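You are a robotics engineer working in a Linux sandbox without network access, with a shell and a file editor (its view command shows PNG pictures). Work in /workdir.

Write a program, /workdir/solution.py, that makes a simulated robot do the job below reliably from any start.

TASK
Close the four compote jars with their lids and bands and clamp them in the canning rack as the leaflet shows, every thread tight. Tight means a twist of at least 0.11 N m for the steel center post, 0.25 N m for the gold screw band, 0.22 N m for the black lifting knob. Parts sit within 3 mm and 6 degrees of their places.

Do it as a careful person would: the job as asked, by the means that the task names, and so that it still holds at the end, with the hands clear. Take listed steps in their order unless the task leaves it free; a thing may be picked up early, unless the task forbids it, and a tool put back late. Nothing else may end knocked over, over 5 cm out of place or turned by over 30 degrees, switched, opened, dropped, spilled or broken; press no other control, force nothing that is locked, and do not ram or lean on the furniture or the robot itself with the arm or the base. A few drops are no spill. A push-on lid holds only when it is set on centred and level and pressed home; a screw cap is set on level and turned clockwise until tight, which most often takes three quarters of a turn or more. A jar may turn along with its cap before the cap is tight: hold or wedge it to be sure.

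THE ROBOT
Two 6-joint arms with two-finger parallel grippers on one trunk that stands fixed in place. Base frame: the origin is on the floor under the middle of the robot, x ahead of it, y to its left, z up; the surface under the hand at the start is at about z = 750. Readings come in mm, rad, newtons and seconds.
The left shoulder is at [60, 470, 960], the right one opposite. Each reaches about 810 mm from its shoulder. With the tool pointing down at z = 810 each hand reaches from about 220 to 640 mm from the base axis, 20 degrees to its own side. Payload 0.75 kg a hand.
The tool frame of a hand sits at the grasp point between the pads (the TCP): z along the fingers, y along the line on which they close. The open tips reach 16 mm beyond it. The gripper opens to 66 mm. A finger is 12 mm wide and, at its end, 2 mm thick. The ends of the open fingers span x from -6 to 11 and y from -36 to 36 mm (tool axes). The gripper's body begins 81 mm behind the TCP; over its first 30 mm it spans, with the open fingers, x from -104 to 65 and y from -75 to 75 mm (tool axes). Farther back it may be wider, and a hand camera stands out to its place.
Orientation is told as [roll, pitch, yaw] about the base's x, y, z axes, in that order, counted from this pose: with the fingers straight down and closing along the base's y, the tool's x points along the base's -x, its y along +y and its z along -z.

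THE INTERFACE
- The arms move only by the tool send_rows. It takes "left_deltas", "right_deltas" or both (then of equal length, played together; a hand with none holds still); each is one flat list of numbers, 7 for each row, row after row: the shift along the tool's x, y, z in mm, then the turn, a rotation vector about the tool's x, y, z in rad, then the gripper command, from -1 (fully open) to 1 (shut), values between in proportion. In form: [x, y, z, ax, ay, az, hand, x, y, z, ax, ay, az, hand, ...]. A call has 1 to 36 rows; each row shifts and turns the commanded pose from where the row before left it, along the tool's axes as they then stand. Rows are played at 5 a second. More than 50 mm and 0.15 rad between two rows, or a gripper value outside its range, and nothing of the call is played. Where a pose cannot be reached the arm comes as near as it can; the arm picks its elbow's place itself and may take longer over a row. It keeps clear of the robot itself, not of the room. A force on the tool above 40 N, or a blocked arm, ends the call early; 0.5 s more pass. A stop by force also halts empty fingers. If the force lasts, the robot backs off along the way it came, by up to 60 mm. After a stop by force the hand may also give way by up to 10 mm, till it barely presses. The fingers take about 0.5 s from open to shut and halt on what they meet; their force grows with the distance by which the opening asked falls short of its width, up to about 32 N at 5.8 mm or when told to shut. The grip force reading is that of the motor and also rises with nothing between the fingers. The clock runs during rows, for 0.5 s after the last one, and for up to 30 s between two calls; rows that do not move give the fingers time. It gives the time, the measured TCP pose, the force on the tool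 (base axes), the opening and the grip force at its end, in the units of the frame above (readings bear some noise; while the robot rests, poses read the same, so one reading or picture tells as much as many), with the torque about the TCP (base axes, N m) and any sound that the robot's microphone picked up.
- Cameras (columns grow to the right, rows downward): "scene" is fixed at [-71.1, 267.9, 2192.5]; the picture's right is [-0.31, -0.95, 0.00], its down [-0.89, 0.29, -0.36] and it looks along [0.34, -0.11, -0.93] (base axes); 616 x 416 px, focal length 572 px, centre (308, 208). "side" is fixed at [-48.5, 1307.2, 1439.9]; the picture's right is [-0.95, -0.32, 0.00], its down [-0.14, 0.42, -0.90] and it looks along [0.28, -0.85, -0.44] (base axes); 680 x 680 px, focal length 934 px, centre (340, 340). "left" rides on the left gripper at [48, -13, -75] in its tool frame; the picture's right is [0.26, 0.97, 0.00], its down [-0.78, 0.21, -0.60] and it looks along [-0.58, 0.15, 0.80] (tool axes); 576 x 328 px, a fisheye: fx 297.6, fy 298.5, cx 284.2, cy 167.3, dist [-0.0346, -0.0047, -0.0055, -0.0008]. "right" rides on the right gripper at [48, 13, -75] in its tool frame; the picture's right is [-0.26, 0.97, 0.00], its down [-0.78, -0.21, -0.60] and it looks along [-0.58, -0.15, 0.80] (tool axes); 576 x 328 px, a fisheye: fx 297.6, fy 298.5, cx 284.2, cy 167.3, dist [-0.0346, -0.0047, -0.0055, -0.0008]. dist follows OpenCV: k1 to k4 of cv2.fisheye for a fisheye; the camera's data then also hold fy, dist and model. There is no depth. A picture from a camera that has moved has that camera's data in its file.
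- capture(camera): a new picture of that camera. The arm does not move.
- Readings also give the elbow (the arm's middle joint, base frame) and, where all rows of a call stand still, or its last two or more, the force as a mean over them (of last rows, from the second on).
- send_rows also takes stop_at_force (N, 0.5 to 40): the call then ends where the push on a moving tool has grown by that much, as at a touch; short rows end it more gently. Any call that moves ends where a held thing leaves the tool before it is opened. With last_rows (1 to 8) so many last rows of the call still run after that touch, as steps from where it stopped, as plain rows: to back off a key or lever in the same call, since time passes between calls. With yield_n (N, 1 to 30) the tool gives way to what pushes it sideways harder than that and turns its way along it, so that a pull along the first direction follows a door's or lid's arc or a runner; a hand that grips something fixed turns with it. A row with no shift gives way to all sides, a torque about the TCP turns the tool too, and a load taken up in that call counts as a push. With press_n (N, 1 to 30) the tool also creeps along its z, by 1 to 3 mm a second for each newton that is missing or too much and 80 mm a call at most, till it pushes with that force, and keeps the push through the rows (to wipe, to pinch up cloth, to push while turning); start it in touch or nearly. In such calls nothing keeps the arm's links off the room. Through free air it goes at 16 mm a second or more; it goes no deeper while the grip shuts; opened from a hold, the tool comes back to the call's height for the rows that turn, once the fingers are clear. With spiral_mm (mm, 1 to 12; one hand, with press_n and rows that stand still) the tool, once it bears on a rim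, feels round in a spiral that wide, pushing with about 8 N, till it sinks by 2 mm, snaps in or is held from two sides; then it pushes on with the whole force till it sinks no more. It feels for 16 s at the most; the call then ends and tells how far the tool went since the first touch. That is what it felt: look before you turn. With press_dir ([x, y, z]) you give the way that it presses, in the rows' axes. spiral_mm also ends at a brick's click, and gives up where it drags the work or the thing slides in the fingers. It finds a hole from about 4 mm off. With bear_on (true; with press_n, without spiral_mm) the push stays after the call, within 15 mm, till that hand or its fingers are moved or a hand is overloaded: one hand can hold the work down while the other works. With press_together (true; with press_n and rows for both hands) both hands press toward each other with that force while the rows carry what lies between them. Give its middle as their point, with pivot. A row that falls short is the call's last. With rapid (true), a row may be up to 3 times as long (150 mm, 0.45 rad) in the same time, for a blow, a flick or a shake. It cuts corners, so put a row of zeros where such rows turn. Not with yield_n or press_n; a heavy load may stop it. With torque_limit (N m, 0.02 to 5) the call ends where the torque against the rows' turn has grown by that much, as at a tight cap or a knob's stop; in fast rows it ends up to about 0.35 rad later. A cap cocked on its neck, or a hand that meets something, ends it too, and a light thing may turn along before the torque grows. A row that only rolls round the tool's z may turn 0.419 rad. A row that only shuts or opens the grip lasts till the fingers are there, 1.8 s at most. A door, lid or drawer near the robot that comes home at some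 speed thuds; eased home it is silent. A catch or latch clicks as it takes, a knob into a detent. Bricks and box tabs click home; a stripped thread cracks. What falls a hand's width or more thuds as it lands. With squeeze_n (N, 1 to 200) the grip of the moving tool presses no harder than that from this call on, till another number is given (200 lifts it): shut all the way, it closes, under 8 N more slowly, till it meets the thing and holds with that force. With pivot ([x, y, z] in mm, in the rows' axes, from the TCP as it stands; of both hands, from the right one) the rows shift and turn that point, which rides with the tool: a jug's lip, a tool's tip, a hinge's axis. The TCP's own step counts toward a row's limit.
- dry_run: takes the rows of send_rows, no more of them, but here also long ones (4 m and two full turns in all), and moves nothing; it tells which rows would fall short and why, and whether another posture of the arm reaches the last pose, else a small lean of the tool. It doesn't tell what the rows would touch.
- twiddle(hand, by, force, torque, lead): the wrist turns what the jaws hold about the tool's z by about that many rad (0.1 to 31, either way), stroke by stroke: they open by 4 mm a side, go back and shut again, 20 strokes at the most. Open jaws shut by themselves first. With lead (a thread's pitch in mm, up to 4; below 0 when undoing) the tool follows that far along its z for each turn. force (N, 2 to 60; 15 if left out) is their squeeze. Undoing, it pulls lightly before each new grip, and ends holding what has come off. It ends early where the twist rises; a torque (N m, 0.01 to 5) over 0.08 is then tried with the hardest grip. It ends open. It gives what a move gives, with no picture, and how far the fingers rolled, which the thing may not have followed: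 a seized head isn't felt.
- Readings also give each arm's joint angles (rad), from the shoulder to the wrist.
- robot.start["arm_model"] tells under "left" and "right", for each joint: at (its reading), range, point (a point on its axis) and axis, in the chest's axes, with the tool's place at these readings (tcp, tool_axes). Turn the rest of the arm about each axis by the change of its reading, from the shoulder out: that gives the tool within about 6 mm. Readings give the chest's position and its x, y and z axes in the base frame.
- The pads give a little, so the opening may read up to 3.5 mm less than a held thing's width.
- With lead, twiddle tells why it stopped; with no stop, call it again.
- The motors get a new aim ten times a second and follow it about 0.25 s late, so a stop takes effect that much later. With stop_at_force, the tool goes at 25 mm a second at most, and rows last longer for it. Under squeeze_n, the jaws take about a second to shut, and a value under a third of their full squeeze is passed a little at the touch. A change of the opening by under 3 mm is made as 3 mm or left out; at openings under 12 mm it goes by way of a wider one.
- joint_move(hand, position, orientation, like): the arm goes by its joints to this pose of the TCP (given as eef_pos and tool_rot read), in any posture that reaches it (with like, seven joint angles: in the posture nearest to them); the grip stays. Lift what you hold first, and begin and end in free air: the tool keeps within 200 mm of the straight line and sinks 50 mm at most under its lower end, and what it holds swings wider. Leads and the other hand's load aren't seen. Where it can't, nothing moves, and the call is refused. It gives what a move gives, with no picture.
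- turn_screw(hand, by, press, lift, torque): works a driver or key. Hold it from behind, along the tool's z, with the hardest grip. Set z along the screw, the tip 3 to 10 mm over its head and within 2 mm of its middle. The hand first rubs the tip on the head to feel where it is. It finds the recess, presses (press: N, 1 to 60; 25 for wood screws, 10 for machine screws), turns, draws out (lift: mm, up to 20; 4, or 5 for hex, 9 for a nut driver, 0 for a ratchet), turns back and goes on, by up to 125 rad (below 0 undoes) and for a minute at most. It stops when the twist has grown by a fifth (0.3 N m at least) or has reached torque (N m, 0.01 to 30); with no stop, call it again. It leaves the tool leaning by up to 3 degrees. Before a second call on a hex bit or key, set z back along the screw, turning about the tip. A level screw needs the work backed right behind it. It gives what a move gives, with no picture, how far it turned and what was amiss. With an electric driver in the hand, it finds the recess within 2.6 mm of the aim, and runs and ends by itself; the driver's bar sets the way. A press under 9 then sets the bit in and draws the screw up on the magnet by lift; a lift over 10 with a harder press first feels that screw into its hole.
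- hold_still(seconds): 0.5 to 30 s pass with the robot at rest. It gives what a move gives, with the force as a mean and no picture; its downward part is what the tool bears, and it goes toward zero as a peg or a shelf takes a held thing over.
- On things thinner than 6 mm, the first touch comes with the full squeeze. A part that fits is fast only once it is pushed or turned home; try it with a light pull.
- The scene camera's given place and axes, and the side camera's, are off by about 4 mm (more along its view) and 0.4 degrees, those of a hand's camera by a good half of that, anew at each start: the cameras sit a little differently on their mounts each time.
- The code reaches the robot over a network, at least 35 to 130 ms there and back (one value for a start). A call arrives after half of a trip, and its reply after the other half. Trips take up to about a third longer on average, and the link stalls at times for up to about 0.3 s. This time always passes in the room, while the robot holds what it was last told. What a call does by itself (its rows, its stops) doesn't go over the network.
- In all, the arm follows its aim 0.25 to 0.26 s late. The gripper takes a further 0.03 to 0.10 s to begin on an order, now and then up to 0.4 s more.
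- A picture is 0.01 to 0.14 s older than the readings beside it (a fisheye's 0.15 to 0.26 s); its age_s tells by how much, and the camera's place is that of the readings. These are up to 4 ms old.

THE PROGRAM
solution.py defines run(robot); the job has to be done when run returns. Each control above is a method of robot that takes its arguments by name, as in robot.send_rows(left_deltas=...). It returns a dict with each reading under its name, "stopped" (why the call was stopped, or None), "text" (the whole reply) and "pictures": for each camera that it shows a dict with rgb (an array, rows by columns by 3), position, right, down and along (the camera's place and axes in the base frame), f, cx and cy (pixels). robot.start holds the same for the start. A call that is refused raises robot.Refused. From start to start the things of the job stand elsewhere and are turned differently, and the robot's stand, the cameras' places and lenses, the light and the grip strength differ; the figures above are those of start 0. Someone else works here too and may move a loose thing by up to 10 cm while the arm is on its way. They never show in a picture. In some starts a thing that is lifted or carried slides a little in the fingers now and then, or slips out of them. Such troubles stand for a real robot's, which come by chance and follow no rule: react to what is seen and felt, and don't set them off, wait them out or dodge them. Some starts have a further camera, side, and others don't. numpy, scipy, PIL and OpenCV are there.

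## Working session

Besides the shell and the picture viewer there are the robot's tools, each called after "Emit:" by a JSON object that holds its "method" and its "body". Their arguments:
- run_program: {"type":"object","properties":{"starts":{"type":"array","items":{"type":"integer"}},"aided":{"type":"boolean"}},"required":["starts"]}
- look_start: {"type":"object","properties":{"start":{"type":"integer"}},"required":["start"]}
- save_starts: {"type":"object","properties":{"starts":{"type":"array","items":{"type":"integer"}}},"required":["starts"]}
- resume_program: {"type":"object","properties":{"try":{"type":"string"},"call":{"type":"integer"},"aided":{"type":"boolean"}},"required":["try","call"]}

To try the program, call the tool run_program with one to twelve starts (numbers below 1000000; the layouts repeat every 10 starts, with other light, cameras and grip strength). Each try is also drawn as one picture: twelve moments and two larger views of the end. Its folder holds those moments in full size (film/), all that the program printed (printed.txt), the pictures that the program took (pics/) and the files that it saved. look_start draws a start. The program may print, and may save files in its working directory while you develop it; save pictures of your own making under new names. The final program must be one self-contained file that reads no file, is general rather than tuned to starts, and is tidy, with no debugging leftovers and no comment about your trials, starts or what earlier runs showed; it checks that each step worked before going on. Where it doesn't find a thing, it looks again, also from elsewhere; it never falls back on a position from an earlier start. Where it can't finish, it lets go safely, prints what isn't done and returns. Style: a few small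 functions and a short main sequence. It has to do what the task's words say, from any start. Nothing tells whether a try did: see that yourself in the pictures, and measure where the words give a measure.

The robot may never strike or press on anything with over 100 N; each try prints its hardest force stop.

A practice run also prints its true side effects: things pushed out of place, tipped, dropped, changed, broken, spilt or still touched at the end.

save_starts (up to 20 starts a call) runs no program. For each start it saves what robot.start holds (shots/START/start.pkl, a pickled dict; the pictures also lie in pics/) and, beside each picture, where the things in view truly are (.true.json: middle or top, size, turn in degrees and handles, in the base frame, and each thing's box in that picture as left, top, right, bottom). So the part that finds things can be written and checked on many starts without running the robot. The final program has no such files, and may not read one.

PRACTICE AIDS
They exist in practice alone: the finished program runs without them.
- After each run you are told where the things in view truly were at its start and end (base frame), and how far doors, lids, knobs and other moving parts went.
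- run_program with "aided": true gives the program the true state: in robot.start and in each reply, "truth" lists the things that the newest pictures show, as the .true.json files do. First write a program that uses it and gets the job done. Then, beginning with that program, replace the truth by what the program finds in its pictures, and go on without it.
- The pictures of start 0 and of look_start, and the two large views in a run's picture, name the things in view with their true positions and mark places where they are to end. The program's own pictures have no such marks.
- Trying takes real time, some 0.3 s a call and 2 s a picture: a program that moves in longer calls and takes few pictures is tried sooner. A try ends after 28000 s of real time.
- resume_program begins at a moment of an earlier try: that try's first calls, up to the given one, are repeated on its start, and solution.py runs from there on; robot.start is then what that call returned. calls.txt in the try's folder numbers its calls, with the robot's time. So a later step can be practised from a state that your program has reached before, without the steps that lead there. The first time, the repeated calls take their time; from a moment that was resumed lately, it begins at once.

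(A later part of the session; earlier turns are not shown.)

View /workdir/tmp/a.png

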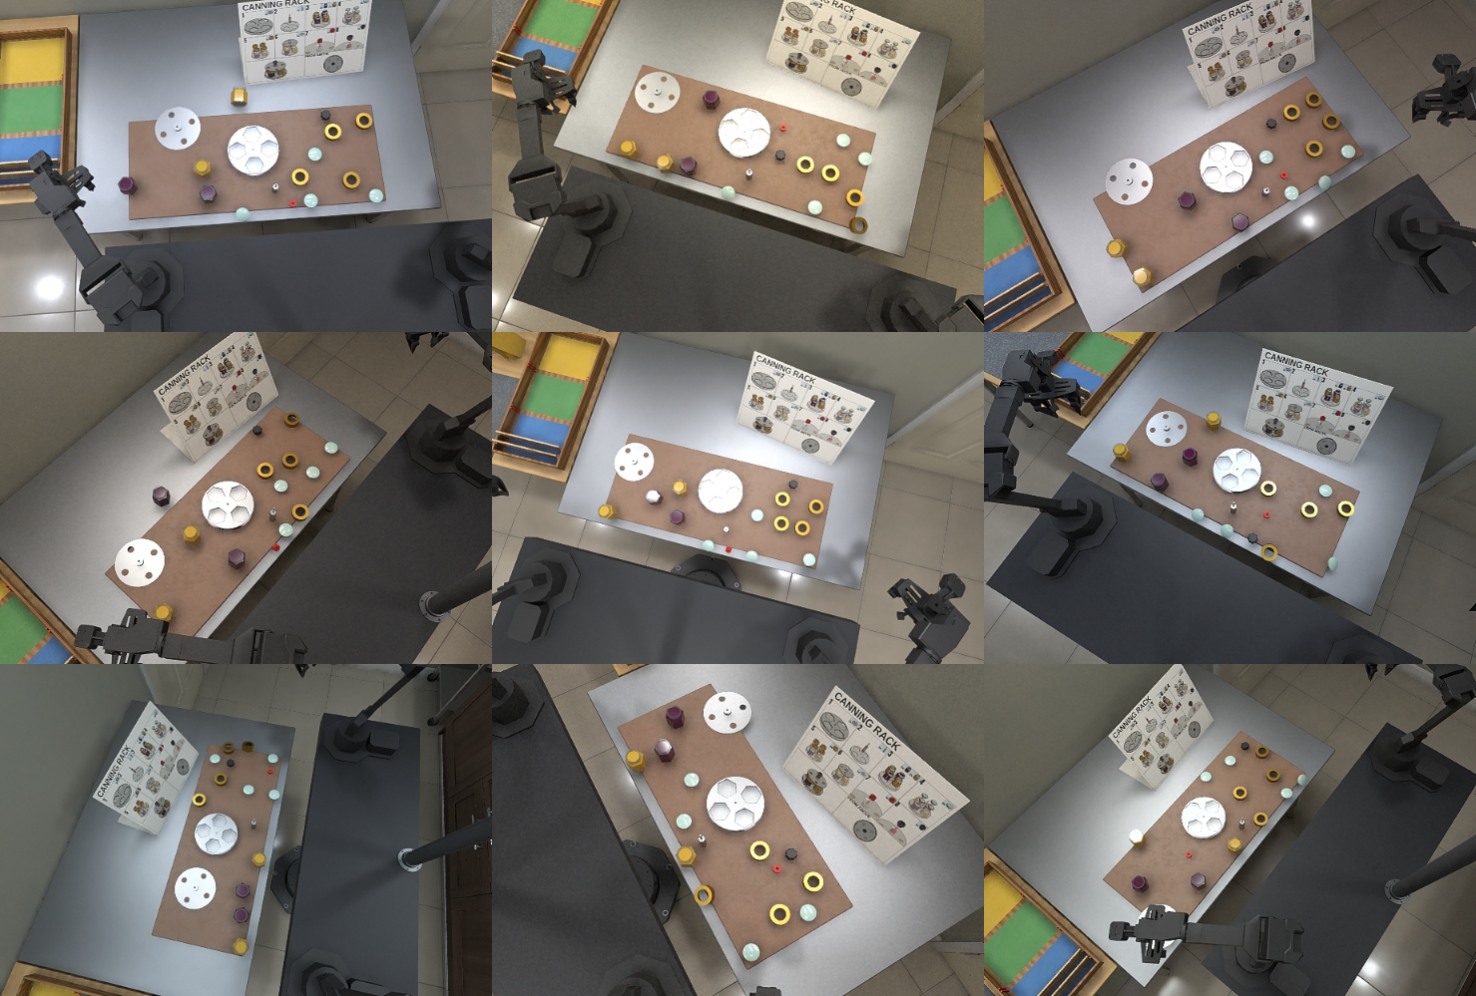

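```bash
cd /workdir; wc -l dev/*.py solution.py; cat solution.py
```

```text
   17 dev/dbg.py
    8 dev/ev.py
    5 dev/fm.py
  196 dev/hand.py
  453 dev/job.py
   32 dev/kin.py
   19 dev/mont.py
  263 dev/motion.py
  132 dev/motion_old.py
   25 dev/off.py
   84 dev/parts.py
   26 dev/rec.py
   23 dev/replay.py
   16 dev/state.py
   76 dev/survey.py
   10 dev/tr.py
   20 dev/views.py
   63 dev/vis.py
  212 dev/vision.py
   90 dev/xlib.py
   15 solution.py
 1785 total
import sys; sys.path.insert(0,'/workdir/dev')
from job import *; from rec import *; import dbg, traceback, state
def run(robot):
    robot=dbg.robot=Rec(robot)
    try: main(robot)
    except Exception: log(traceback.format_exc()); print(traceback.format_exc()[-200:])
def main(robot):
    job=Job(robot);job.attempt(job.prepare);state.save(job,robot,'prepared')
    job.attempt(job.bring_rack)
    for name in STEPS:
        for k in range(KINDS[name].count):
            state.save(job,robot,name)
            job.attempt(job.fit,name)
    for h in job.hands: h.park(job.around())
    log('=== done')
```

```bash
cd /workdir; cat dev/motion.py dev/vision.py
```

```text
import numpy as np, cv2
from scipy.spatial.transform import Rotation
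from dbg import log, show

UPPER_ARM = np.array([59.5, 0.0, 300.0])
FOREARM, HAND, REACH = 300.0, 199.8, 597.0
JOINT_LOW = np.array([-2.9, -1.7, 0.42, -2.2, 0.25, -2.85])
JOINT_HIGH = np.array([2.9, 1.15, 2.95, 2.2, 2.12, 2.85])
STIFFNESS = 120e3  # of a joint, N mm/rad
LEAD = np.radians([[-0.2, -1.6, -0.8, -0.03, -0.1, -0.08], [0.2, 0.0, 0.3, 0.03, 0.1, 0.08]])  # of the aim, on falling and on rising angles
LEAD_RANGE = np.radians([0.6, 1.2, 1.3, 0.7, 0.9, 1.0])
DOWN = np.diag([-1.0, 1.0, -1.0])

def rot(v):
    return cv2.Rodrigues(np.asarray(v, float))[0]
def rotvec(R):
    return Rotation.from_matrix(R).as_rotvec()
def rot_y(a):
    return rot([0, a, 0])
def rot_z(a):
    return rot([0, 0, a])
def pose(p=(0, 0, 0), R=np.eye(3)):
    T = np.eye(4)
    T[:3, :3], T[:3, 3] = R, p
    return T
inv, norm = np.linalg.inv, np.linalg.norm
def wrap(a, period=2*np.pi):
    return (a + period/2) % period - period/2

def unit(v):
    return v/(norm(v, axis=-1, keepdims=True) + 1e-12)
def apply(T, P):
    return np.asarray(P) @ T[:3, :3].T + T[:3, 3]
def nudge(d):
    return pose(d[:3], rot(d[3:]))
def offset(T):
    return np.r_[T[:3, 3], rotvec(T[:3, :3])]
def lift(T, height):
    return pose([0, 0, height]) @ T
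def swing(a, b):
    """Rotation vector that takes direction a to direction b."""
    axis = np.cross(a, b)
    return unit(axis)*np.arctan2(norm(axis), np.dot(a, b))

class Arm:
    """One arm, steered joint by joint so that sag and friction can be made up for."""

    def __init__(self, robot, side):
        self.robot, self.side = robot, side
        chest = np.round(robot.start['chest position'])
        self.shoulder = chest + robot.start['arm_model'][side]['point'][1]
        self.error, self.lead = np.zeros(6), LEAD.copy()
        self.grip, self.aim = -1.0, None
        self.note(robot.start)

    def forearm(self, q):
        upper = rot_z(q[0]) @ rot_y(q[1])
        R = upper @ rot_y(q[2])
        return R, self.shoulder + upper @ UPPER_ARM + R[:, 2]*FOREARM

    def forward(self, q):
        R, wrist = self.forearm(q)
        R = R @ rot_z(q[3]) @ rot_y(q[4]) @ rot_z(q[5])
        return pose(wrist + R[:, 2]*HAND, R)

    def jacobian(self, q):
        back = inv(self.forward(q))
        return np.array([offset(back @ self.forward(q + d)) for d in np.eye(6)*1e-4]).T*1e4

    def with_wrist(self, q, R):
        M = self.forearm(q)[0].T @ R
        return np.r_[q[:3], np.arctan2(M[1, 2], M[0, 2]), np.arccos(M[2, 2]), np.arctan2(M[2, 1], -M[2, 0])]

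    def inverse(self, T):
        w = T[:3, 3] - T[:3, 2]*HAND - self.shoulder
        a, crook = norm(UPPER_ARM), np.arctan2(UPPER_ARM[0], UPPER_ARM[2])
        bend = np.arccos(np.clip((w @ w - a*a - FOREARM**2)/(2*a*FOREARM), -1, 1))
        tip = np.arctan2(norm(w[:2]), w[2]) - np.arctan2(FOREARM*np.sin(bend), a + FOREARM*np.cos(bend))
        return self.with_wrist([np.arctan2(w[1], w[0]), tip - crook, bend + crook], T[:3, :3])

    def allows(self, T):
        q = self.inverse(T)
        return bool(np.all(q > JOINT_LOW) and np.all(q < JOINT_HIGH))

    def within_reach(self, T):
        """The pose, leant outward as far as it takes to reach it."""
        d = T[:3, 3] - self.shoulder
        turn = swing(T[:3, 2], d)
        most = np.arccos(np.clip((d @ d + HAND**2 - REACH**2)/(2*HAND*norm(d)), -1, 1))
        return pose(T[:3, 3], rot(unit(turn)*max(norm(turn) - most, 0)) @ T[:3, :3])

    def upright(self, p, spin=0.0):
        """Fingers down at p; with no spin the camera is on the side of the shoulder."""
        d = np.asarray(p) - self.shoulder
        return pose(p, rot_z(np.arctan2(d[1], d[0]) + spin) @ DOWN)

    def note(self, reply):
        get = lambda name: reply[f'{self.side}_{name}']
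        self.reply = reply
        q = np.delete(get('joint angles'), 2)*([-1, 1, 1, -1, 1, -1] if self.side == 'left' else 1)
        told = pose(get('eef_pos'), Rotation.from_euler('xyz', get('tool_rot')).as_matrix() @ DOWN)
        weight = np.array([0.005]*3 + [0.6]*3)
        J = self.jacobian(q)*weight[:, None]
        self.read = q + np.linalg.solve(J.T @ J + np.eye(6), J.T @ (offset(inv(self.forward(q)) @ told)*weight))
        self.gap, self.force, self.moment = get('finger_gap'), np.array(get('force')), np.array(get('moment'))

    @property
    def q(self):
        return self.read + self.error

    @property
    def tool(self):
        return self.forward(self.q)

    @property
    def lever(self):
        return norm((self.tool[:3, 3] - self.shoulder)[:2])

    def play(self, aims, rest=1, **options):
        """Send joint aims as rows; False if the robot stopped on the way."""
        if self.aim is None:
            self.aim, T = self.read, self.forward(self.read)
            self.note(self.robot.joint_move(hand=self.side, position=T[:3, 3].tolist(), like=self.reply[self.side + '_joint angles'],
                                            orientation=Rotation.from_matrix(T[:3, :3] @ DOWN).as_euler('xyz').tolist()))
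        rows = []
        for aim in aims:
            D = offset(inv(self.forward(self.aim)) @ self.forward(aim))
            rolls_only = np.array_equal(aim[:5], self.aim[:5])
            n = int(1 + max(norm(D[:3])/42, 0 if rolls_only else norm(D[3:])/0.13, np.abs(aim - self.aim).max()/0.3))
            poses = [self.forward(q) for q in np.linspace(self.aim, aim, n + 1)]
            rows += [[*offset(inv(A) @ B), self.grip] for A, B in zip(poses, poses[1:])]
            self.aim = aim
        rows += [[0.0]*6 + [self.grip]]*rest
        for i in range(0, len(rows), 36):
            self.note(self.robot.send_rows(**{self.side + '_deltas': np.ravel(rows[i:i + 36]).tolist()}, **options))
            if self.reply['stopped'] or 'leant on' in self.reply['text']:
                self.aim = None
                return False
        return True

    def follow(self, path, free=True, **options):
        """Go through joint targets, each joint led by its friction; in free air that lead is learnt."""
        aim = self.read if self.aim is None else self.aim
        aims, last, way, joints = [], self.q, np.full(6, -1), np.arange(6)
        for q in path:
            moves = np.abs(q - last) > 6e-4
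            way, last = np.where(moves, q > last, way), np.where(moves, q, last)
            aim = np.where(moves, q - self.error + self.lead[way, joints], aim)
            aims.append(aim)
        return self.play(aims, **options) and (not free or self.learn(way))

    def learn(self, way):
        """Note how far the joints that went that way trail their aims; False if something holds the arm back."""
        joints = np.arange(6)
        usual = np.where(way < 0, LEAD.mean(0), LEAD[way, joints])
        behind = offset(inv(self.forward(self.read)) @ self.forward(self.aim - usual))
        if norm(behind[:3]) > 26 or norm(behind[3:]) > 0.075:
            log('    held back', behind)
            self.aim, self.lead = None, LEAD.copy()
            return False
        extra = self.aim - self.read - usual
        extra += (extra - extra.clip(-LEAD_RANGE, LEAD_RANGE))[2]*np.array([0, 0.5, -1, 0, 0.5, 0])  # near full stretch the elbow is ill-defined
        change = (usual + extra.clip(-LEAD_RANGE, LEAD_RANGE) - self.lead[way, joints])*(way >= 0)
        self.lead[way[:3], joints[:3]] += change[:3]
        self.lead[:, 3:] += 0.6*change[3:]
        return True

    def line(self, A, B, step=30):
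        """Poses from A to B, straight but for the swing about the shoulder."""
        def split(T):
            d = T[:3, 3] - self.shoulder
            azimuth = np.arctan2(d[1], d[0])
            R = rot_z(-azimuth) @ T[:3, :3] @ DOWN
            lean = swing([0, 0, 1], R[:, 2])
            return np.array([azimuth, norm(d[:2]), d[2], lean[0], lean[1], rotvec(rot(-lean) @ R)[2]])
        a, b = split(A), split(B)
        n = int(1 + max(norm(B[:3, 3] - A[:3, 3])/step, norm(b[3:] - a[3:])/0.11))
        return [self.within_reach(pose(self.shoulder + rot_z(c[0]) @ [c[1], 0, c[2]],
                                       rot_z(c[0]) @ rot([c[3], c[4], 0]) @ rot_z(c[5]) @ DOWN))
                for c in np.linspace(a, b, n + 1)[1:]]

    def go(self, *stops, step=30, **options):
        """Pass through the stops, pausing at each so that no corner is cut."""
        return self.trace([T for A, B in zip((self.tool, *stops), stops) for T in self.line(A, B, step) + [B]][:-1], **options)

    def trace(self, poses, **options):
        return self.follow([self.inverse(self.within_reach(T)).clip(JOINT_LOW, JOINT_HIGH) for T in poses], **options)

    def solve(self, T, depth, slack):
        """Joint angles that put the point at depth along the tool where it is at T, the wrist making up for small errors of waist and elbow."""
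        now, T = self.q, self.within_reach(T)
        q, point = self.inverse(T), apply(T, [0, 0, depth])
        if abs(q[2] - now[2])*FOREARM*np.sin(now[2]/2 - 0.1) < slack:
            q[1:3] += np.array([0.495, -1])*(q[2] - now[2])
        if abs(q[0] - now[0]) < 0.003:
            q[0] = now[0]
        for _ in range(3):
            q = self.with_wrist(q, rot(swing(T[:3, 2], point - self.forearm(q)[1])) @ T[:3, :3])
            q[1] += (apply(self.forward(q), [0, 0, depth]) - point)[2]/self.lever
        return q.clip(JOINT_LOW - 0.05, JOINT_HIGH + 0.05)

    def step(self, T, depth=12.0):
        """A short move that may meet resistance."""
        self.follow(np.linspace(self.q, self.solve(T, depth, 3.5), 3)[1:], free=False)

    def sink(self, height):
        """Lower the hand with the shoulder alone, which keeps it best in line."""
        self.follow([self.q + [0, k*height/self.lever, 0, 0, 0, 0] for k in (0.5, 1)], free=False)

    def settle(self, T, depth=12.0, within=0.7, short=(-1.3, 1.3)):
        """Line the point at depth along the tool up with where it is at T, so far short of it that sinking would get it there."""
        T = self.within_reach(T)
        for _ in range(12):
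            now, q = self.q, self.solve(T, depth, 2.2)
            ahead = inv(T) @ self.forward([now[0], q[1], *now[2:]])
            high_enough = short[0] < (q[1] - now[1])*self.lever < short[1]
            if high_enough and norm(apply(ahead, [0, 0, depth])[:2]) < within and norm(offset(ahead)[3:]) < 0.028:
                log('    settled', _)
                return True
            q[1] = now[1] if high_enough else q[1] - np.mean(short)/self.lever
            move = (q - now)*(np.abs(q - now) > [0, 0, 0, within/330, within/330, 0.014])
            run_up = -np.sign(move)*(np.abs(move) < 0.008)*[0, 0, 0, 0.008, 0.008, 0]  # the wrist sticks on shorter moves
            n = int(1 + norm(self.forward(q)[:3, 3] - self.tool[:3, 3])/6)
            if not self.follow([now + run_up]*2*bool(run_up.any()) + list(np.linspace(now + run_up, now + move, n + 1)[1:])):
                break
        log('    settled not')
        return False

    def press(self, newtons):
        """Lean along the tool's z with at least that force."""
        aim = (self.read if self.aim is None else self.aim).copy()
        aim[1:3] = (self.read + self.lead[1] + self.jacobian(self.read)[2]*newtons/STIFFNESS)[1:3]
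        self.play([aim])

    def relax(self):
        """Take the load off all joints, so that the arm stays put when the fingers open."""
        self.play([self.read + self.lead.mean(0)*[0, 1, 1, 0, 1, 0]], rest=0)

    def roll(self, angles, **options):
        aim = self.read if self.aim is None else self.aim
        self.play([aim + [0, 0, 0, 0, 0, a] for a in angles], rest=0, **options)
        log('    roll', self.read[5], -self.moment @ self.forward(self.read)[:3, 2], 'p', self.tool[:3, 3], self.reply['stopped'])
        return -self.moment @ self.forward(self.read)[:3, 2]

    def twist(self, end, torque):
        """Roll clockwise, to about that joint angle at most; True once the held thing has come to a stop or has long resisted with over that torque."""
        felt, firm, hard = self.roll(np.arange(0.1, end - self.read[5], 0.1), torque_limit=0.13), 0, 0
        for _ in range(45):
            if self.read[5] > min(end + (0.25 if felt > 0.13 else -0.15), JOINT_HIGH[5]):
                break
            felt = self.roll([0.2 if felt < 0.1 and self.reply['stopped'] is None else 0.05])
            firm, hard = firm + (felt > torque + 0.04), (hard + 1)*(felt > torque + 0.17)
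            if firm > 12 or hard > 1 or felt > torque + 0.3:
                return True
        return False

    def open(self, gap=66.0):
        self.grip = float(np.clip(1 - gap/33, -1, 1))
        self.play([], rest=2)

    def shut(self):
        self.grip = 1.0
        self.play([], rest=3)
from motion import *
from collections import namedtuple

def slopes(rgb):
    tone = cv2.GaussianBlur(np.sqrt(rgb + np.float32(8))*20, (0, 0), 0.8)
    return [cv2.Sobel(tone, cv2.CV_32F, *d, scale=1/8) for d in ((1, 0), (0, 1))]

def edge_maps(slope):
    """Edge strength, from 0 to 1, across each of eight directions."""
    xx, xy, yy = ((slope[i]*slope[j]).sum(2) for i, j in ((0, 0), (0, 1), (1, 1)))
    across = [np.sqrt(np.abs(np.cos(a)**2*xx + np.sin(2*a)*xy + np.sin(a)**2*yy)) for a in np.arange(8)*np.pi/8]
    return [cv2.GaussianBlur((np.maximum(e - across[k - 4], 0)/(e + 8)).astype(np.float32), (0, 0), 0.8) for k, e in enumerate(across)]

def colours(rgb):
    """Red over green, green over blue and brightness, all as logarithms."""
    L = np.log(rgb + np.float32(12))
    return np.stack([L[..., 0] - L[..., 1], L[..., 1] - L[..., 2], L.mean(-1)], -1)

class View:
    def __init__(self, picture):
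        self.rgb = picture['rgb']
        axes = np.array([picture['right'], picture['down'], picture['along']]).T
        self.T = pose(picture['position'], Rotation.from_matrix(axes).as_matrix())
        self.focal = np.array([picture['f'], picture.get('fy', picture['f'])])
        self.dist = picture.get('dist')
        self.centre = np.array([picture['cx'], picture['cy']]) - (0.5 if self.dist is None else 0)
        self.size = np.array(self.rgb.shape[1::-1])
        self.free = np.zeros(self.rgb.shape[:2], np.uint8)
        self.free[3:-3, 3:-3] = 1
        if self.dist is not None:
            v, u = np.indices(self.free.shape)
            self.free[np.hypot(u - self.centre[0], v - self.centre[1]) > 0.985*self.focal[0]] = 0
        self.slope = slopes(self.rgb)
        self.edge_maps = edge_maps(self.slope)

    def pixels(self, X):
        if self.dist is None:
            return X[..., :2]/X[..., 2:]*self.focal + self.centre
        r = np.hypot(X[..., 0], X[..., 1]) + 1e-9
        angle = np.minimum(np.arctan2(r, X[..., 2]), 1.5)
        bent = angle*np.polyval([*self.dist[::-1], 1], angle**2)
        return X[..., :2]*(bent/r)[..., None]*self.focal + self.centre

    def rays(self, uv):
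        d = (np.asarray(uv, float) - self.centre)/self.focal
        if self.dist is None:
            return unit(np.concatenate([d, np.ones_like(d[..., :1])], -1))
        bent = angle = norm(d, axis=-1, keepdims=True) + 1e-9
        for _ in range(8):
            angle = bent/np.polyval([*self.dist[::-1], 1], angle**2)
        return np.concatenate([d*np.sin(angle)/bent, np.cos(angle)], -1)

    def sample(self, image, uv, blend=cv2.INTER_LINEAR):
        flat = np.asarray(uv, np.float32).reshape(-1, 2)
        n = len(flat)
        flat = np.concatenate([flat, np.zeros((-n % 512 + 512, 2), np.float32)]).reshape(-1, 512, 2)
        out = cv2.remap(image, flat, None, blend)
        return out.reshape((-1,) + image.shape[2:])[:n].reshape(np.shape(uv)[:-1] + image.shape[2:])

    def sees(self, uv):
        return self.sample(self.free, uv, cv2.INTER_NEAREST) > 0

    def trace(self, X, D):
        """Pixels and picture normals of edge points X with directions D (camera frame)."""
        uv = self.pixels(X)
        return uv, unit(self.pixels(X + 0.05*D) - uv)[:, ::-1]*[1, -1]

    def match(self, uv, normal, span):
        """Offset along each normal to the likeliest edge, and that edge's strength."""
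        steps = np.arange(-span - 0.5, span + 0.51, 0.5)
        tangent = normal[:, ::-1]*[1, -1]
        at = uv[:, None, None] + normal[:, None, None]*steps[:, None, None] + tangent[:, None, None]*np.array([-1., 0, 1])[:, None]
        gx, gy = (self.sample(g, at).mean(2) for g in self.slope)
        power = norm(gx*normal[:, None, :1] + gy*normal[:, None, 1:], axis=2)
        cross = norm(gx*tangent[:, None, :1] + gy*tangent[:, None, 1:], axis=2)
        a, b, c = power[:, :-2], power[:, 1:-1], power[:, 2:]
        worth = ((b >= a) & (b > c) & (b > 2*cross[:, 1:-1]))*b/(b + 8)
        i = (worth*np.exp(-0.7*(steps[1:-1]/span)**2)).argmax(1)
        k = np.arange(len(uv))
        a, b, c = a[k, i], b[k, i], c[k, i]
        return steps[1:-1][i] + 0.25*np.clip((a - c)/np.minimum(a - 2*b + c, -1e-6), -1, 1), worth[k, i]

Solid = namedtuple('Solid', 'profile sides at turn notch', defaults=(0, (0, 0), 0, 0))
LOBE = [-0.13, 0.13, 0.29, 0.495]

def outline(solid, r):
    """Corners of a round, flat-sided or lobed solid's section, their neighbours and the normals of the sides between."""
    n = solid.sides or 6*int(np.clip(r/2.2, 2, 16))
    a, radius = (np.arange(n) + 0.5)*2*np.pi/n, r/np.cos(np.pi/n)
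    if solid.notch:
        a, radius = np.ravel(a[:, None] - np.pi/n + LOBE), r - np.tile([0, 0, 1, 1], n)*solid.notch
    A = np.c_[radius*np.cos(a + solid.turn), radius*np.sin(a + solid.turn), 0*a]
    B = np.roll(A, -1, 0)
    return A, B, unit(B - A)[:, [1, 0, 2]]*[1, -1, 0]

def solid_edges(solid, eye):
    """Points and directions of the rims, corners and outlines of a solid that face the eye."""
    r, z = np.array(solid.profile, float).T
    dr, dz, base = np.diff(r), np.diff(z), np.array([*solid.at, 0.0])
    P, D = [], []
    for k in range(len(r) - 1):
        if r[k] == 0:
            continue
        A, B, out = outline(solid, r[k])
        faces = lambda j: ((eye - base - A - [0, 0, z[k]])*(out*dz[j] - [0, 0, dr[j]])).sum(1) > 0
        if k:
            convex = dr[k - 1]*dz[k] - dz[k - 1]*dr[k] > 0
            keep, n = faces(k - 1) | faces(k) if convex else faces(k - 1) & faces(k), int(r[k]/2.2) if solid.sides == 6 else 1
            for t in (np.arange(n) + 0.5)/n:
                P.append((A + t*(B - A))[keep] + [0, 0, z[k]])
                D.append(unit(B - A)[keep])
        if dz[k] > 5:
            shown, before = faces(k), np.roll(faces(k), 1)
            corners = A[(shown | before) & (norm(A, axis=1) > r[k] - 0.1) if solid.sides else shown != before]
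            for h in np.arange(z[k] + 1.5, z[k + 1] - 1, 3):
                P.append(corners + [0, 0, h])
                D.append(0*corners + [0, 0, 1])
    return np.concatenate(P) + base, np.concatenate(D)

def hidden(shape, P, eye, margin=-0.5):
    """Which points P a shape hides from the eye (all in the shape's frame)."""
    out = np.zeros(len(P), bool)
    d = eye - P
    rise = np.where(np.abs(d[:, 2]) < 1e-6, 1e-6, d[:, 2])
    for solid in shape:
        for (r0, z0), (r1, z1) in zip(solid.profile, solid.profile[1:]):
            if z1 > z0:
                ends = np.sort([(z0 - min(margin, 0)/5 - P[:, 2])/rise, (z1 + min(margin, 0)/5 - P[:, 2])/rise], axis=0).clip(0, 1)
                flat = P[:, :2] - solid.at
                t = np.clip(-(flat*d[:, :2]).sum(1)/((d[:, :2]**2).sum(1) + 1e-9), *ends)
                near = flat + t[:, None]*d[:, :2]
                if solid.sides == 6:
                    a = solid.turn + np.arange(3)*np.pi/3
                    size = np.abs(near @ [np.cos(a), np.sin(a)]).max(1)
                else:
                    size = norm(near, axis=1)
                out |= (ends[1] > ends[0]) & (size < min(r0, r1) + margin - (solid.notch if margin < 0 else 0))
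    return out

def edges(group, T, screens=()):
    """Visible edges of a group of (shape, pose) that stands at T in the camera's frame; screens hide them."""
    eye = inv(T)[:3, 3]
    P, D = [], []
    for shape, S in group:
        for solid in shape:
            p, d = solid_edges(solid, apply(inv(S), eye))
            P.append(apply(S, p))
            D.append(d @ S[:3, :3].T)
    P, D = np.concatenate(P), np.concatenate(D)
    keep = np.ones(len(P), bool)
    for shape, S, margin in [(*g, -0.5) for g in group] + [(shape, inv(T) @ S, 2.0) for shape, S in screens]:
        keep &= ~hidden(shape, apply(inv(S), P), apply(inv(S), eye), margin)
    return P[keep], D[keep]

Fit = namedtuple('Fit', 'T share count spread')

def refine(view, model, T, prior, sigma, spans=(4, 3, 2, 1.5, 1.5)):
    """Move pose T (camera frame) till the edges of model(T) lie on the picture's."""
    stiff = 1/np.asarray(sigma, float)**2
    for span in spans:
        P, D = model(T)
        uv, normal = view.trace(apply(T, P), D @ T[:3, :3].T)
        keep = view.sees(uv)
        if keep.sum() < 8:
            return Fit(T, 0.0, 0, np.asarray(sigma, float))
        P, uv, normal = P[keep], uv[keep], normal[keep]
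        miss, worth = view.match(uv, normal, span)
        X = apply(T, P)
        G = np.stack([((view.pixels(X + 0.01*axis) - uv)*normal).sum(1)*100 for axis in T[:3, :3].T], 1)
        J = np.c_[G, np.cross(P, G)]
        step = np.zeros(6)
        for _ in range(4):
            left = miss - J @ step
            weight = worth/(1 + (left/(0.3*span))**2)**2*2
            H = J.T @ (J*weight[:, None]) + np.diag(stiff)
            step = np.linalg.solve(H, J.T @ (weight*miss) - stiff*offset(inv(prior) @ T))
        T = T @ nudge(step)
    good = (np.abs(left) < 0.7) & (worth > 0.2)
    return Fit(T, good.mean(), int(good.sum()), np.sqrt(np.diag(inv(H))))

def slide(view, model, T, reach):
    """Best place for the model's outline within reach (pixels): its score and the pose that puts it there."""
    P, D = model(T)
    uv, normal = view.trace(apply(T, P), D @ T[:3, :3].T)
    keep = view.sees(uv)
    if keep.sum() < 8:
        return 0.0, T
    bins = np.round(np.arctan2(normal[:, 1], normal[:, 0])*8/np.pi).astype(int) % 8
    maps = [np.pad(np.where(view.free, m, 0.1), reach, constant_values=0.1) for m in view.edge_maps]
    total = sum(maps[b][v:v + 2*reach + 1, u:u + 2*reach + 1] for (u, v), b in zip(np.round(uv[keep]).astype(int), bins[keep]))
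    best = np.array(np.unravel_index(total.argmax(), total.shape))[::-1] - reach
    middle = apply(T, P[keep].mean(0))
    shift = view.rays(view.pixels(middle) + best)*norm(middle) - middle
    return total.max()/(keep.sum() + 8), pose(shift) @ T

def search(view, group, guesses, sigma, reach=0, screens=()):
    """Fit a group to the picture from guesses at its pose (base frame), trying places within reach (pixels) of each."""
    back, eye = inv(view.T), view.T[:3, 3]
    screens = [(shape, back @ S) for shape, S in screens]
    model = lambda T: edges(group, T, screens)
    starts = []
    for W in guesses:
        score, T = slide(view, model, back @ W, reach) if reach else (0, back @ W)
        if reach:
            middle = edges(group, back @ W)[0].mean(0)
            was, now = apply(W, middle) - eye, apply(view.T @ T, middle) - eye
            T = back @ pose(now*was[2]/min(now[2], -1) - was) @ W
        starts.append((score, T))
    starts.sort(key=lambda start: -start[0])
    fits = [refine(view, model, T, T, sigma, (6, 5, 4, 3, 3, 2, 2, 1.5)) for _, T in starts[:4]]
    best = max(fits, key=lambda fit: fit.share*fit.count/(fit.count + 20))
    return best._replace(T=view.T @ best.T)
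```

```bash
cd /workdir; cat dev/parts.py dev/survey.py
```

```text
from vision import *

def finger_edges(gap):
    ends = [((-1.43, 0, 16.2), (-19.04, 4.63, -35), 22), ((0.5, 0.04, 16.2), (6.2, 0.04, 16.2), 6),
            ((8.34, 1.69, 16.2), (14.07, 11.27, -10), 16)]
    P = np.concatenate([np.linspace(a, b, n + 1)[1:] for a, b, n in ends]) + [0, gap/2, 0]
    D = np.concatenate([np.tile(unit(np.subtract(b, a)), (n, 1)) for a, b, n in ends])
    return np.r_[P, P*[1, -1, 1]], np.r_[D, D*[1, -1, 1]]

FINGER = np.array([(-1.5, 0, 16.2), (8.4, 0, 16.2), (8.4, 1.8, 16.2), (17, 16, -21), (24, 26, -36), (24, 26, -60),
                   (-27.6, 30, -60), (-27.6, 6.9, -60)])

def mask_fingers(view, mount, gap):
    for side in (1, -1):
        P = (FINGER + [0, gap/2, 0])*[1, side, 1]
        outline = view.pixels(apply(inv(mount), np.linspace(P, np.roll(P, -1, 0), 9, axis=1).reshape(-1, 3)))
        cv2.fillPoly(view.free, [np.round(outline).astype(np.int32)], 0)
    view.free = cv2.erode(view.free, np.ones((7, 7), np.uint8))

def calibrate(view, given, gap):
    model = lambda T: finger_edges(gap)
    T = max((slide(view, model, pose([0, 0, dz]) @ inv(given), 16) for dz in range(-4, 5, 2)), key=lambda s: s[0])[1]
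    return refine(view, model, T, inv(given), [2.2]*3 + [0.004]*3, (6, 4, 3, 2, 1.5))

TABLE, BOARD = 750.0, 762.0
DECK, POCKET = 18.3, 53.2

def around(radius, turn=0.0):
    return [(radius*np.cos(a), radius*np.sin(a)) for a in turn + np.arange(4)*np.pi/2]

Kind = namedtuple('Kind', 'name count radius height width opening tips period clear shape')
KINDS = {kind.name: kind for kind in (
    Kind('rack', 1, 85, DECK, 6, 26, DECK + 3, np.pi/2, 0.7,
         [Solid([(85, 1), (85, DECK), (0, DECK)]), Solid([(2.9, DECK), (2.9, DECK + 9), (0, DECK + 9)])]
         + [Solid([(29, DECK), (27.3, DECK), (27.3, DECK - 2)], 6, at, k*np.pi/2) for k, at in enumerate(around(POCKET))]),
    Kind('plate', 1, 78, 15, 26, 44, 5.5, np.pi/2, 0.75,
         [Solid([(78, 0), (78, 3), (0, 3)]), Solid([(0, 3), (13, 3), (13, 15), (3.1, 15), (3.1, 10)])]
         + [Solid([(12, 3), (10.75, 3), (10.75, 0)], 0, at) for at in around(53.3, np.pi/4)]),
    Kind('band', 4, 27, 20.3, 54, 66, 6, 0, 0.82, [Solid([(0, 0), (27, 0), (27, 20.3), (16.7, 20.3), (16.7, 18)])]),
    Kind('lid', 4, 22, 14, 44, 60, 6.5, 0, 0.78, [Solid([(0, 8.4), (22.15, 8.4), (22.15, 13.2), (0, 14.2)])]),
    Kind('collar', 1, 11, 12.5, 22, 40, 3, 0, 0.75, [Solid([(0, 0.2), (11, 0.2), (11, 12.4), (3.45, 12.4), (3.45, 5)])]),
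    Kind('knob', 1, 17, 25, 34, 52, 9, np.pi/4, 0.55, [Solid([(0, 10.3), (17, 10.3), (17, 21.7), (14.3, 25), (0, 25)], 8, (0, 0), np.pi/8, 1.9)]),
    Kind('jar', 4, 29, 62, 50, 66, 29, np.pi/3, 0.6,
         [Solid([(0, 5), (25, 5), (25, 45.6), (0, 52)], 6), Solid([(17.7, 46), (17.7, 55), (0, 55)])]),
    Kind('post', 1, 10.5, 96, 18, 38, 34, np.pi/3, 0.55,
         [Solid([(0, 1), (9, 1), (9, 59.4), (0, 60.5)], 6), Solid([(3, 60), (3, 95.5), (0, 96.3)])]))}

def hull(kind):
    """Points all over a part's surface."""
    rings = [outline(solid, r)[0] + [*solid.at, z] for solid in kind.shape for r, z in solid.profile if r]
    return np.concatenate(rings + [np.linspace([0, 0, 0], [0, 0, kind.height], 6)])

HULLS = {name: hull(kind) for name, kind in KINDS.items()}

def resting(kind, R, place):
    """Pose of a part that is turned by R and rests with its middle over a place."""
    return pose([*(place[:2] - R[:2, 2]*kind.height/2), place[2] - (HULLS[kind.name] @ R[2]).min()], R)

class Thing:
    """A part and the pose of its foot; if that is only a guess, the places on which it may rest."""

    def __init__(self, kind, T, score=1.0):
        self.kind, self.T, self.score = kind, T, score
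        self.places = [np.r_[self.centre[:2], z] for z in (TABLE, BOARD)]

    @property
    def centre(self):
        return apply(self.T, [0, 0, self.kind.height/2])

    @property
    def tilt(self):
        return np.arccos(np.clip(self.T[2, 2], -1, 1))

    @property
    def radius(self):
        return self.kind.radius + self.kind.height/3*np.sin(self.tilt)

    @property
    def top(self):
        return apply(self.T, HULLS[self.kind.name])[:, 2].max()

    @property
    def bottom(self):
        return apply(self.T, HULLS[self.kind.name])[:, 2].min()
from parts import *

class Plan:
    """The scene camera's picture, laid flat just above the board, and where each kind of thing may lie in it."""
    CELL, HEIGHT = 2.0, 775.0

    def __init__(self, view, shift):
        self.eye, self.shift = view.T[:3, 3], shift
        self.xy = np.stack(np.meshgrid(np.arange(150, 820, self.CELL), np.arange(-760, 800, self.CELL), indexing='ij'), -1)
        uv = view.pixels(apply(inv(view.T), np.dstack([self.xy, np.full(self.xy.shape[:2], self.HEIGHT)])))
        rgb = view.sample(view.rgb, uv)
        self.edge_maps, colour = edge_maps(slopes(rgb)), colours(rgb)
        middle = colour[(np.abs(self.xy - [470, 50]) < [130, 300]).all(2)]
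        self.red, self.yellow, self.bright = np.moveaxis(colour - np.median(middle[middle[:, 0] > np.percentile(middle[:, 0], 40)], 0), 2, 0)
        self.brown = (np.abs(self.red) < 0.075) & (np.abs(self.yellow) < 0.07)
        _, labels, stats, _ = cv2.connectedComponentsWithStats(cv2.morphologyEx(np.uint8(self.brown), cv2.MORPH_OPEN, np.ones((7, 7))))
        board = self.xy[labels == 1 + stats[1:, cv2.CC_STAT_AREA].argmax()]
        self.board = cv2.boxPoints(cv2.minAreaRect(np.float32(self.at_height(board, BOARD))))

    def at_height(self, xy, z):
        return self.eye[:2] + (xy - self.eye[:2])*(z - self.eye[2])/(self.HEIGHT - self.eye[2])

    def kernel(self, radius):
        n = int(radius/self.CELL) + 3
        v, u = np.mgrid[-n:n + 1, -n:n + 1]*self.CELL
        return np.hypot(u, v), np.round(np.arctan2(v, u)*8/np.pi) % 8

    def ring(self, image, inner, outer):
        """Mean of the image between two radii about each place."""
        r, _ = self.kernel(outer)
        k = np.float32((r >= inner) & (r <= outer))
        return cv2.filter2D(np.float32(image), -1, k/k.sum())

    def rim(self, radius):
        """How well a circle about each place follows edges."""
        r, bins = self.kernel(radius)
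        k = np.float32(np.maximum(1 - np.abs(r - radius)/self.CELL, 0))
        return sum(cv2.filter2D(m, -1, k*(bins == b)) for b, m in enumerate(self.edge_maps))/k.sum()

    def likelihood(self, name):
        ramp = lambda image, a, b: np.clip((image - a)/(b - a), 0, 1)
        grey = ramp(self.red, -0.08, -0.14)
        if name in ('rack', 'plate'):
            radius = 85 if name == 'rack' else 78
            return self.rim(radius)*self.ring(grey, 0, radius - 4)
        if name == 'lid':
            return self.rim(21)*self.ring(ramp(self.red, -0.22, -0.28), 0, 17)
        if name == 'band':
            hollow = ramp(self.ring(self.bright, 18, 24) - self.ring(self.bright, 0, 10), -0.1, 0.2)
            return (self.rim(26) + self.rim(16.5))/2*hollow*ramp(self.ring(self.yellow, 18, 26), -0.1, 0.05)
        if name == 'jar':
            filled = np.max([ramp(self.yellow, 0.05, 0.15), ramp(self.red - self.yellow, 0, 0.1)*(self.yellow < -0.1),
                             ramp(self.bright, 0.15, 0.35)], 0)
            return self.rim(27)*self.ring(~self.brown, 0, 26)**2*ramp(self.ring(filled, 0, 24), -0.1, 0.5)
        if name == 'knob':
            return self.rim(16)*self.ring(grey*ramp(self.bright, 0.05, -0.2), 0, 13)
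        if name == 'collar':
            return self.ring(ramp(self.red, 0.1, 0.35)*ramp(self.yellow, -0.22, -0.12), 0, 11)*(1 - self.ring(self.red > 0.15, 17, 23))*0.6
        return self.ring(grey, 0, 9)*self.ring(self.brown, 22, 30)**2*0.6

    def find(self, name, count, taken):
        """The likeliest things of a kind, best first, away from those that are taken."""
        kind = KINDS[name]
        xy = self.at_height(self.xy, BOARD + kind.height*0.7)
        score = self.likelihood(name)*((xy > self.board.min(0) - [45, 110]) & (xy < self.board.max(0) + [65, 110])).all(2)
        found, new = [], taken
        for _ in range(count):
            for thing in new:
                for z in (BOARD, thing.top):
                    seen = self.eye[:2] + (thing.centre[:2] - self.shift - self.eye[:2])*(self.HEIGHT - self.eye[2])/(z - self.eye[2])
                    cell = np.round((seen - self.xy[0, 0])/self.CELL).astype(int)
                    cv2.circle(score, cell[::-1].tolist(), int((thing.kind.radius + 0.5*kind.radius)/self.CELL), 0, -1)
            best = np.unravel_index(score.argmax(), score.shape)
            new = [Thing(kind, pose([*(xy[best] + self.shift), BOARD]), score[best])]
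            found += new
        return found
```

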